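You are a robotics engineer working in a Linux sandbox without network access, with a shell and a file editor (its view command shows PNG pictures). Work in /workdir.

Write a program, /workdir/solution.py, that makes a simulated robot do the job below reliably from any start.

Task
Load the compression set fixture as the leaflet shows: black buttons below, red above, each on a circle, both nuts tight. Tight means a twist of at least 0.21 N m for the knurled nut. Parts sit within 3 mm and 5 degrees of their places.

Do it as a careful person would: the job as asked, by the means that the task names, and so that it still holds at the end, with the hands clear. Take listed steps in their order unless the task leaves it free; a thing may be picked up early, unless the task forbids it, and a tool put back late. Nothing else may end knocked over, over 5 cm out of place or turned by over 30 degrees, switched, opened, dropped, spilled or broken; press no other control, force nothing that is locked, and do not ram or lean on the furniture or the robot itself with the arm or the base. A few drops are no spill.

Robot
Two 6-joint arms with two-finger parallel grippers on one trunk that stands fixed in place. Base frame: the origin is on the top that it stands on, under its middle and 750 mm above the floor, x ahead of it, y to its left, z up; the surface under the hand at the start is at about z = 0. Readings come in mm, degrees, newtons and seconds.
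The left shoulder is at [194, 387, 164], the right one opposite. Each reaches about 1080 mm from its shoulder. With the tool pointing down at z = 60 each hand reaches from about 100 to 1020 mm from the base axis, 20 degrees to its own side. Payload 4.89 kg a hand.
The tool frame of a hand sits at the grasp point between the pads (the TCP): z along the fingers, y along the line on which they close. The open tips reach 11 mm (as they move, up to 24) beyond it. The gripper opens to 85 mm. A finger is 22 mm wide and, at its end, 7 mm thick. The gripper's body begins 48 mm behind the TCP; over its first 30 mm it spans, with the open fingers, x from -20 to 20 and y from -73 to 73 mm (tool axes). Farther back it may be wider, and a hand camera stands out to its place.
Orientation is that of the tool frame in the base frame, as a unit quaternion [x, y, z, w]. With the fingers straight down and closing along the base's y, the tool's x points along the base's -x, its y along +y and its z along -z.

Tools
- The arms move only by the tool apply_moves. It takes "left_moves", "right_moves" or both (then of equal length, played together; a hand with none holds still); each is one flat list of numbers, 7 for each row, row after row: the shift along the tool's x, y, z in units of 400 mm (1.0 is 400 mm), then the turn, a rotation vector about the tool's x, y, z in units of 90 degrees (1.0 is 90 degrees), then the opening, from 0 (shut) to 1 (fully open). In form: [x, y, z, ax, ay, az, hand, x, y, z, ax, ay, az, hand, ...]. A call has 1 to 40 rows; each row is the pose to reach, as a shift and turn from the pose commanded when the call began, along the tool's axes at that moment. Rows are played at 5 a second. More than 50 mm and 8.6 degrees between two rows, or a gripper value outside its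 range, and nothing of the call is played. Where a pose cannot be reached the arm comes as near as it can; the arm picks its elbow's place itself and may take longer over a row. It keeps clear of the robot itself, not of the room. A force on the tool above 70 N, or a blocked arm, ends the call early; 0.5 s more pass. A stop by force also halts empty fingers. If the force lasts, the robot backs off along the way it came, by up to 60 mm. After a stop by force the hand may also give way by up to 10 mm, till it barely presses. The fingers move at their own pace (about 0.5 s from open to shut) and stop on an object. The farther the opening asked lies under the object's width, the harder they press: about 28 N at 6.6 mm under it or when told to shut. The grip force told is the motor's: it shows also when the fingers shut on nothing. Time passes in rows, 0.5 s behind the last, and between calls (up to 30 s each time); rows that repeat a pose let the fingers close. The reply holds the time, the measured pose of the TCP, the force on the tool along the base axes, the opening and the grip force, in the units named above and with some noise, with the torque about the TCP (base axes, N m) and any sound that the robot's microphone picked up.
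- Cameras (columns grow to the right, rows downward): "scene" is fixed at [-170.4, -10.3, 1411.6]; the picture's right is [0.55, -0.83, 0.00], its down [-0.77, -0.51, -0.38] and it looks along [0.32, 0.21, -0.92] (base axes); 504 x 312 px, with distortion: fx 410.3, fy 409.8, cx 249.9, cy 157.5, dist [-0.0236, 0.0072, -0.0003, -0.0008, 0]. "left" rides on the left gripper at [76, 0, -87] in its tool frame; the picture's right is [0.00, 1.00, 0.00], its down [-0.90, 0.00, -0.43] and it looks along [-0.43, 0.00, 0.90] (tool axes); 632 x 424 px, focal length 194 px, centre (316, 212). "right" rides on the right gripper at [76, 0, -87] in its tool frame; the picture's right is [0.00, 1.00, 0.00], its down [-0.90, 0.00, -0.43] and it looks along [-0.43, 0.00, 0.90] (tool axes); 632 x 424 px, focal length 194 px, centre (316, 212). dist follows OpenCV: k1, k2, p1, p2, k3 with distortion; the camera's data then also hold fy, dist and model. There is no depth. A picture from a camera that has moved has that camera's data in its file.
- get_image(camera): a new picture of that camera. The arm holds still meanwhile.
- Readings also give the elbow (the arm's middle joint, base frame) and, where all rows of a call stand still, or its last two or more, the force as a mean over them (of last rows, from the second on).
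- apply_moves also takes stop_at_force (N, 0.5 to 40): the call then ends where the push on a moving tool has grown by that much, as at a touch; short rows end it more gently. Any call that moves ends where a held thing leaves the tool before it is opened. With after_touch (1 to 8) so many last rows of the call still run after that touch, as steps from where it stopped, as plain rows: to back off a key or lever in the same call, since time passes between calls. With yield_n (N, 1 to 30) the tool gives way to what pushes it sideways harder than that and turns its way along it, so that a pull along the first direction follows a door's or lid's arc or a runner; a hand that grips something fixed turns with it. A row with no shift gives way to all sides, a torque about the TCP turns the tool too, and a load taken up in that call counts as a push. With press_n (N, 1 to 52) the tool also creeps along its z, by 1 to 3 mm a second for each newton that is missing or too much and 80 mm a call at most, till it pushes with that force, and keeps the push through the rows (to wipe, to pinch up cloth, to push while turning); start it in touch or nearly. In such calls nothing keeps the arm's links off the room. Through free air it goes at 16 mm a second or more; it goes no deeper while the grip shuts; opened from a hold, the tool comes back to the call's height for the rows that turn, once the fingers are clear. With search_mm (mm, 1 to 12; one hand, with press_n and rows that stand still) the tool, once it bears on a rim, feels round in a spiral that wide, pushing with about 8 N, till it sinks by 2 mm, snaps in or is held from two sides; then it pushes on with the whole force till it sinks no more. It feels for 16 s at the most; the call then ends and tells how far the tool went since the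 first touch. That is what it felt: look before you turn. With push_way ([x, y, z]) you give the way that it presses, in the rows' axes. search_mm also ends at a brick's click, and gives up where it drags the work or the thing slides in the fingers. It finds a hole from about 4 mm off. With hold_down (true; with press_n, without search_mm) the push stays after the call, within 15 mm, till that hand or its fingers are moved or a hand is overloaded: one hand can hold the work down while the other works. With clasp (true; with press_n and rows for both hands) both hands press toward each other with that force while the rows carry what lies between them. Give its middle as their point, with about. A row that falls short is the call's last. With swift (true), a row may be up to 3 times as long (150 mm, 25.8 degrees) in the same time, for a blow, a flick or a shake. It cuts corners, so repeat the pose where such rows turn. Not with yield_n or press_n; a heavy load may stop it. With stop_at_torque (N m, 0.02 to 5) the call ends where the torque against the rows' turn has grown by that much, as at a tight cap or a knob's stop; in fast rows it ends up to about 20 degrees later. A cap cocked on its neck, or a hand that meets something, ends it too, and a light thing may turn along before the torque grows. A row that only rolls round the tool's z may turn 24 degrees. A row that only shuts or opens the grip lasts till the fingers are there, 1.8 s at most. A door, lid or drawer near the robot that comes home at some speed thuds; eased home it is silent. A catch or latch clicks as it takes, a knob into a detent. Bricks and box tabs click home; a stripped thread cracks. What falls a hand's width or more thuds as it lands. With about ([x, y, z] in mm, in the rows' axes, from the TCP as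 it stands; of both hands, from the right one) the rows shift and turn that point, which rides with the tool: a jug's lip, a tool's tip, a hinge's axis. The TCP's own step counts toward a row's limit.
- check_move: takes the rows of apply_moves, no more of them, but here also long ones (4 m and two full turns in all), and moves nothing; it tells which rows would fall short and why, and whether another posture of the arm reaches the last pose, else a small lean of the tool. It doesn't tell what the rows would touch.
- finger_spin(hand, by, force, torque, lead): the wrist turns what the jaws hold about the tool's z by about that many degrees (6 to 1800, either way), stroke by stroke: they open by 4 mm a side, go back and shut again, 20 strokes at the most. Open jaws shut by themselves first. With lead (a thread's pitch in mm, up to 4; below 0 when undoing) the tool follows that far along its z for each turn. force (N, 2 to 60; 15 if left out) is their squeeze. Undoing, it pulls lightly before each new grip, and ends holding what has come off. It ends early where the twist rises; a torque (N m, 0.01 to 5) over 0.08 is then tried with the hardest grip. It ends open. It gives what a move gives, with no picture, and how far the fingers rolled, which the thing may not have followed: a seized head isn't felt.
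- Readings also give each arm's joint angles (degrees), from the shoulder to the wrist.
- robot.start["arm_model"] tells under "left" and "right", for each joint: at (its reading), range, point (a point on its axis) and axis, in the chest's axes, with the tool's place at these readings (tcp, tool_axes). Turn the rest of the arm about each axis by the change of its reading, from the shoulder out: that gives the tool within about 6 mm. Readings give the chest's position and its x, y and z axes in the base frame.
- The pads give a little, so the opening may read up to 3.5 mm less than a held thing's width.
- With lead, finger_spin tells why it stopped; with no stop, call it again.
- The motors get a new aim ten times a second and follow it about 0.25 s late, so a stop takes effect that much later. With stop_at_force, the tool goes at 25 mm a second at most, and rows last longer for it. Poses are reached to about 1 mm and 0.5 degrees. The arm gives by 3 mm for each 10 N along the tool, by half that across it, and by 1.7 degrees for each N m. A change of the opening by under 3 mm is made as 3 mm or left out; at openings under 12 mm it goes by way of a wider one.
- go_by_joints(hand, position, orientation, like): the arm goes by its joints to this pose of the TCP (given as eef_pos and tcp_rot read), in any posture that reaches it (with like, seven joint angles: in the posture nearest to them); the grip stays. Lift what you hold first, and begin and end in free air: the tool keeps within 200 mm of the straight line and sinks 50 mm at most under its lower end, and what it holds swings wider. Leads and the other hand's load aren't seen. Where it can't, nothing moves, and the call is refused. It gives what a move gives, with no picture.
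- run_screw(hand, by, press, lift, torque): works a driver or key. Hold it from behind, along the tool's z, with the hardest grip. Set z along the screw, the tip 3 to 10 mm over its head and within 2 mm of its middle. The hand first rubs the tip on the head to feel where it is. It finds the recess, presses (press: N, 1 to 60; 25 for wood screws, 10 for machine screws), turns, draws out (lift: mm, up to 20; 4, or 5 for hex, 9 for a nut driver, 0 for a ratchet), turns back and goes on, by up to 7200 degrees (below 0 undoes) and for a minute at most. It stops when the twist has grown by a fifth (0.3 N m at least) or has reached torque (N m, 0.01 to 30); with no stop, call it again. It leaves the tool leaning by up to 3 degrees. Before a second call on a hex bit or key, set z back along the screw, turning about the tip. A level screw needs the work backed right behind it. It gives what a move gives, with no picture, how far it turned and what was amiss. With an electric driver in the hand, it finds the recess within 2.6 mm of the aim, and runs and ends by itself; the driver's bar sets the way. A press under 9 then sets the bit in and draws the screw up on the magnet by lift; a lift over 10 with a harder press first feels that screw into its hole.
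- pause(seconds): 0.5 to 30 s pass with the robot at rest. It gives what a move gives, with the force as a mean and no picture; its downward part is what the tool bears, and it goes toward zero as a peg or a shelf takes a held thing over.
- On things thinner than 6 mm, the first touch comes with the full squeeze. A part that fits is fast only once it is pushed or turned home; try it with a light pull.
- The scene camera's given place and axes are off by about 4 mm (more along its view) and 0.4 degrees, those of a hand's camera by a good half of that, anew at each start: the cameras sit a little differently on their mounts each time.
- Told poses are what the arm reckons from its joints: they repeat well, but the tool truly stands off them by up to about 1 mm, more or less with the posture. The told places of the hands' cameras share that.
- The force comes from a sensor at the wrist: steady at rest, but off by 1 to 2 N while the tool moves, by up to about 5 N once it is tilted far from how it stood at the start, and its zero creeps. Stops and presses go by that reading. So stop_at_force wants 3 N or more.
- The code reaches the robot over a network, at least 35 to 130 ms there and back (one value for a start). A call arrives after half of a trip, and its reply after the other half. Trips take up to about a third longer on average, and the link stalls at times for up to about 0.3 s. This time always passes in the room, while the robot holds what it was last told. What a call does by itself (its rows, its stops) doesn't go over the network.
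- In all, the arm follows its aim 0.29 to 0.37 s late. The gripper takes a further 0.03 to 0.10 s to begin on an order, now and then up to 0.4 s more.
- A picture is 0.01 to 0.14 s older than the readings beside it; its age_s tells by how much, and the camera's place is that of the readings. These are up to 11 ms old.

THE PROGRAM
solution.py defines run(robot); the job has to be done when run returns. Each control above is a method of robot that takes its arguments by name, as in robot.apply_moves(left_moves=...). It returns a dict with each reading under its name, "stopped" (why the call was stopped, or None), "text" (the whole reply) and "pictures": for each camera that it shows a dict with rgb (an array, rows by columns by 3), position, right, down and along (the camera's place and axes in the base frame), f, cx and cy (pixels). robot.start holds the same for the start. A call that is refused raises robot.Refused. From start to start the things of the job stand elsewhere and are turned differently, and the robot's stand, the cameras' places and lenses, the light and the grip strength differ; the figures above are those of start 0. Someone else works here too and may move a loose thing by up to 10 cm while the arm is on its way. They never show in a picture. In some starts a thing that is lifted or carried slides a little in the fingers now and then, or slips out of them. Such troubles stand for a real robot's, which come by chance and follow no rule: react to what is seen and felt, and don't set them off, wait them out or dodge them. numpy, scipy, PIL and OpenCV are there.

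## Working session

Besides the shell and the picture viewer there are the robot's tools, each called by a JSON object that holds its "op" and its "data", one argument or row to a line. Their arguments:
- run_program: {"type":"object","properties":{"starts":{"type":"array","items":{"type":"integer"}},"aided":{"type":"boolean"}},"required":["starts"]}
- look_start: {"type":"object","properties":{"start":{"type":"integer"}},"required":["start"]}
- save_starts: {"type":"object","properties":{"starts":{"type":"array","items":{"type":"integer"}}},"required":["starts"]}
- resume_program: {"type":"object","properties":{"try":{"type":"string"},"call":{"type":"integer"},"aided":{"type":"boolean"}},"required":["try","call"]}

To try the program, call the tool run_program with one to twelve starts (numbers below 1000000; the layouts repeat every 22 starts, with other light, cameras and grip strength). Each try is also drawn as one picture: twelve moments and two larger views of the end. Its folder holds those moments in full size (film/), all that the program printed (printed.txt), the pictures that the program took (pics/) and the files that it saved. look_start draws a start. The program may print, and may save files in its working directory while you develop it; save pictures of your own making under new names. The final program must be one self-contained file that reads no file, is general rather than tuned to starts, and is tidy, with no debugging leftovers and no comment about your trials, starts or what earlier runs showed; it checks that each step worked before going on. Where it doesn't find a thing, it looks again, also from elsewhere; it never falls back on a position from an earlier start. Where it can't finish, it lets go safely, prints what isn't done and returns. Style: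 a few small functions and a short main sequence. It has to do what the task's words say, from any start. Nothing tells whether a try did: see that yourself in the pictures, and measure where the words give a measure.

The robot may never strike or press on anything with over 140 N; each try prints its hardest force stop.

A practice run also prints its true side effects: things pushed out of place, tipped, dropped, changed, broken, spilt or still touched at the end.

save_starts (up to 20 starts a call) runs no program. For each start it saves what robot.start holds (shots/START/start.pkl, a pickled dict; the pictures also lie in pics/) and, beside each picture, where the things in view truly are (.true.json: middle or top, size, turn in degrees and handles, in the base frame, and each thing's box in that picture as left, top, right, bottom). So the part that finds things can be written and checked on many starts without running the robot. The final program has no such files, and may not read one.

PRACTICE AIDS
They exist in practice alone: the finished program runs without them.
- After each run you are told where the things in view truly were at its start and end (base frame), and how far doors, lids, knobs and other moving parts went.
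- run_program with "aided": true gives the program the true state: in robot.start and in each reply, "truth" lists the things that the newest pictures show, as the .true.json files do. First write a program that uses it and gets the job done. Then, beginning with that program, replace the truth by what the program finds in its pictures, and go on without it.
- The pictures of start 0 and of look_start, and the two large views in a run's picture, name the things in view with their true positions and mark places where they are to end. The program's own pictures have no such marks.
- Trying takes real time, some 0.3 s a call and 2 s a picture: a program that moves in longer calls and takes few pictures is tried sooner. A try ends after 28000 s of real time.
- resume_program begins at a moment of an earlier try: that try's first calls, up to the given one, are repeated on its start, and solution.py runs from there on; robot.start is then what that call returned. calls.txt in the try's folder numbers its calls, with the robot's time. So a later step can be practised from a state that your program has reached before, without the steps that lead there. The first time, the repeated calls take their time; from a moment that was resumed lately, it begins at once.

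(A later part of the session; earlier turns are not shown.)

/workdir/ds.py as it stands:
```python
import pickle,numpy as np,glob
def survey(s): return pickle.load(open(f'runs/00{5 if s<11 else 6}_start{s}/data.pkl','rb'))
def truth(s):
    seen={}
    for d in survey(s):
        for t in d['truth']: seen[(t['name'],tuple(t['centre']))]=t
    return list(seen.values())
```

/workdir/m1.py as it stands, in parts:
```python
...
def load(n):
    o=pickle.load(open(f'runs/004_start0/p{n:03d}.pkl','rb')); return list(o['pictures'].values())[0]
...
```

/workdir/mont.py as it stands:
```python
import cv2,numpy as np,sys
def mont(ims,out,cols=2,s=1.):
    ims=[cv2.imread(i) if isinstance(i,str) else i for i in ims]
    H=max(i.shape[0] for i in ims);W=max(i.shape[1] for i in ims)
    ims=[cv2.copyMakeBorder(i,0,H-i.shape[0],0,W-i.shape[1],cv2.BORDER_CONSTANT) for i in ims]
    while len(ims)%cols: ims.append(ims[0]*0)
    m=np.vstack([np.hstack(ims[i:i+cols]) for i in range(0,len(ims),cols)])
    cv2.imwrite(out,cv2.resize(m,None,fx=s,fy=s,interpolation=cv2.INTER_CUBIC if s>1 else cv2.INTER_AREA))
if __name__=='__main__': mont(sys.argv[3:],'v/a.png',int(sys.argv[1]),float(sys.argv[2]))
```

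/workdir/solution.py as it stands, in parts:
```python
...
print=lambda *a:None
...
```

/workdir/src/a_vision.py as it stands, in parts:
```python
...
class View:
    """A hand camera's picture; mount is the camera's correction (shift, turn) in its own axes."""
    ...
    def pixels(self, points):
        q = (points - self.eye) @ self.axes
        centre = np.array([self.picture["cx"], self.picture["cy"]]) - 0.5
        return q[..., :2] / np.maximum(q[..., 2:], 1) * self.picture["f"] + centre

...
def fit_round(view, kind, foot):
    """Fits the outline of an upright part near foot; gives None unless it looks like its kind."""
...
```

View /workdir/v/a.png

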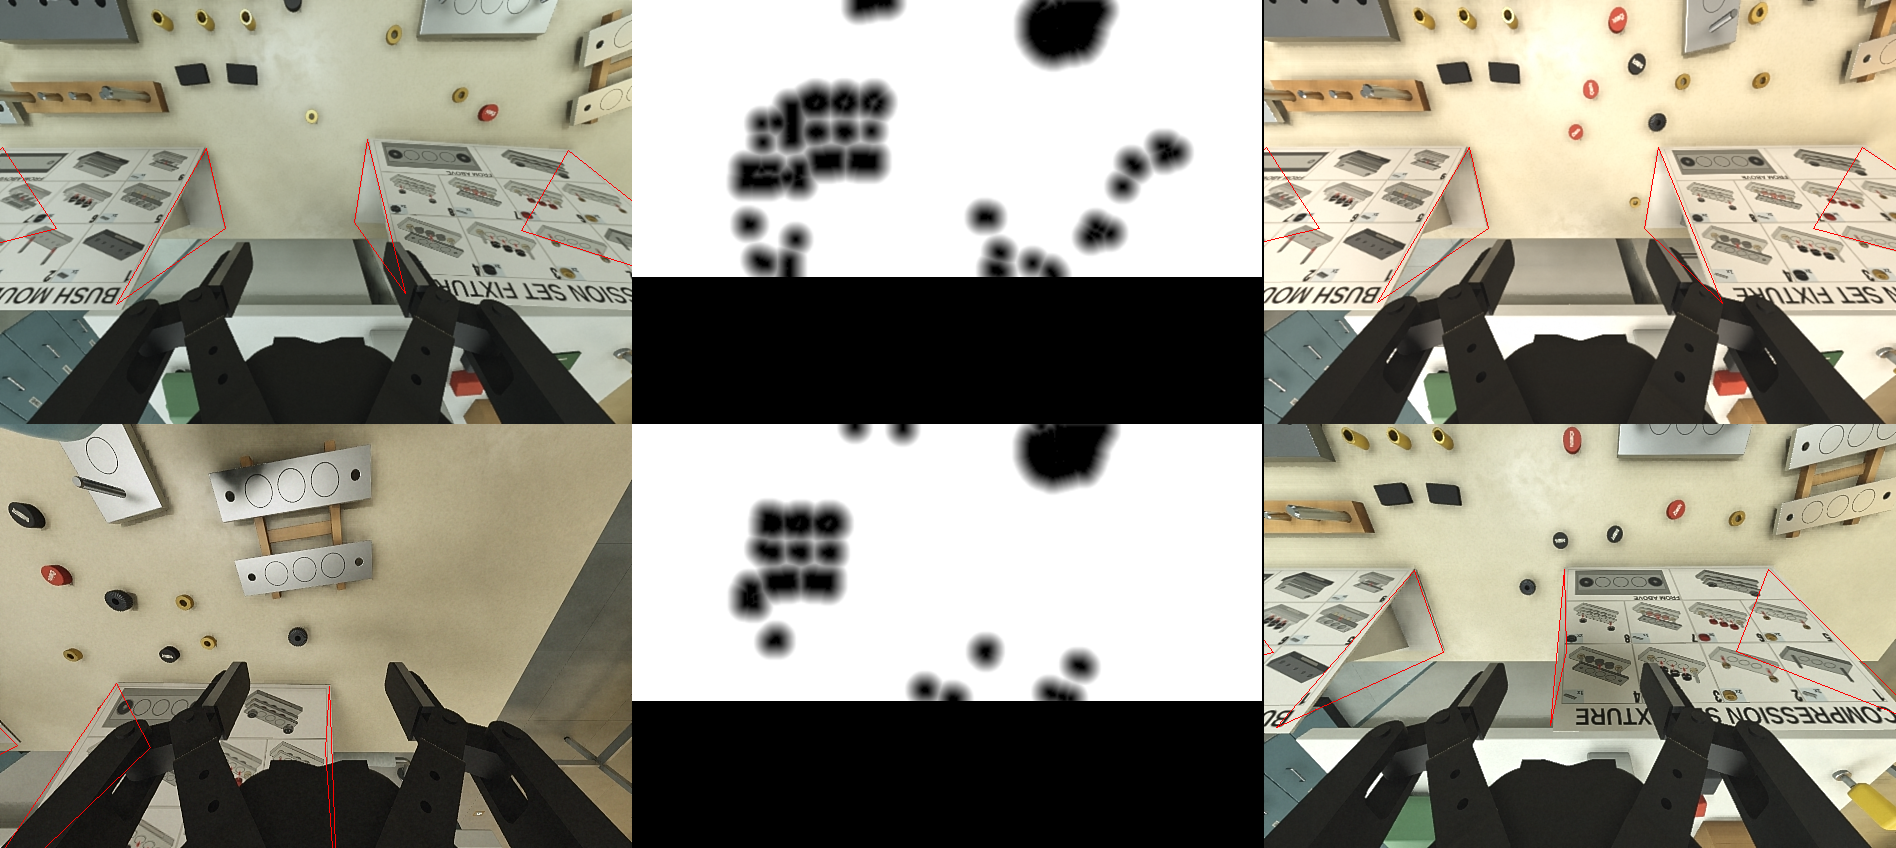

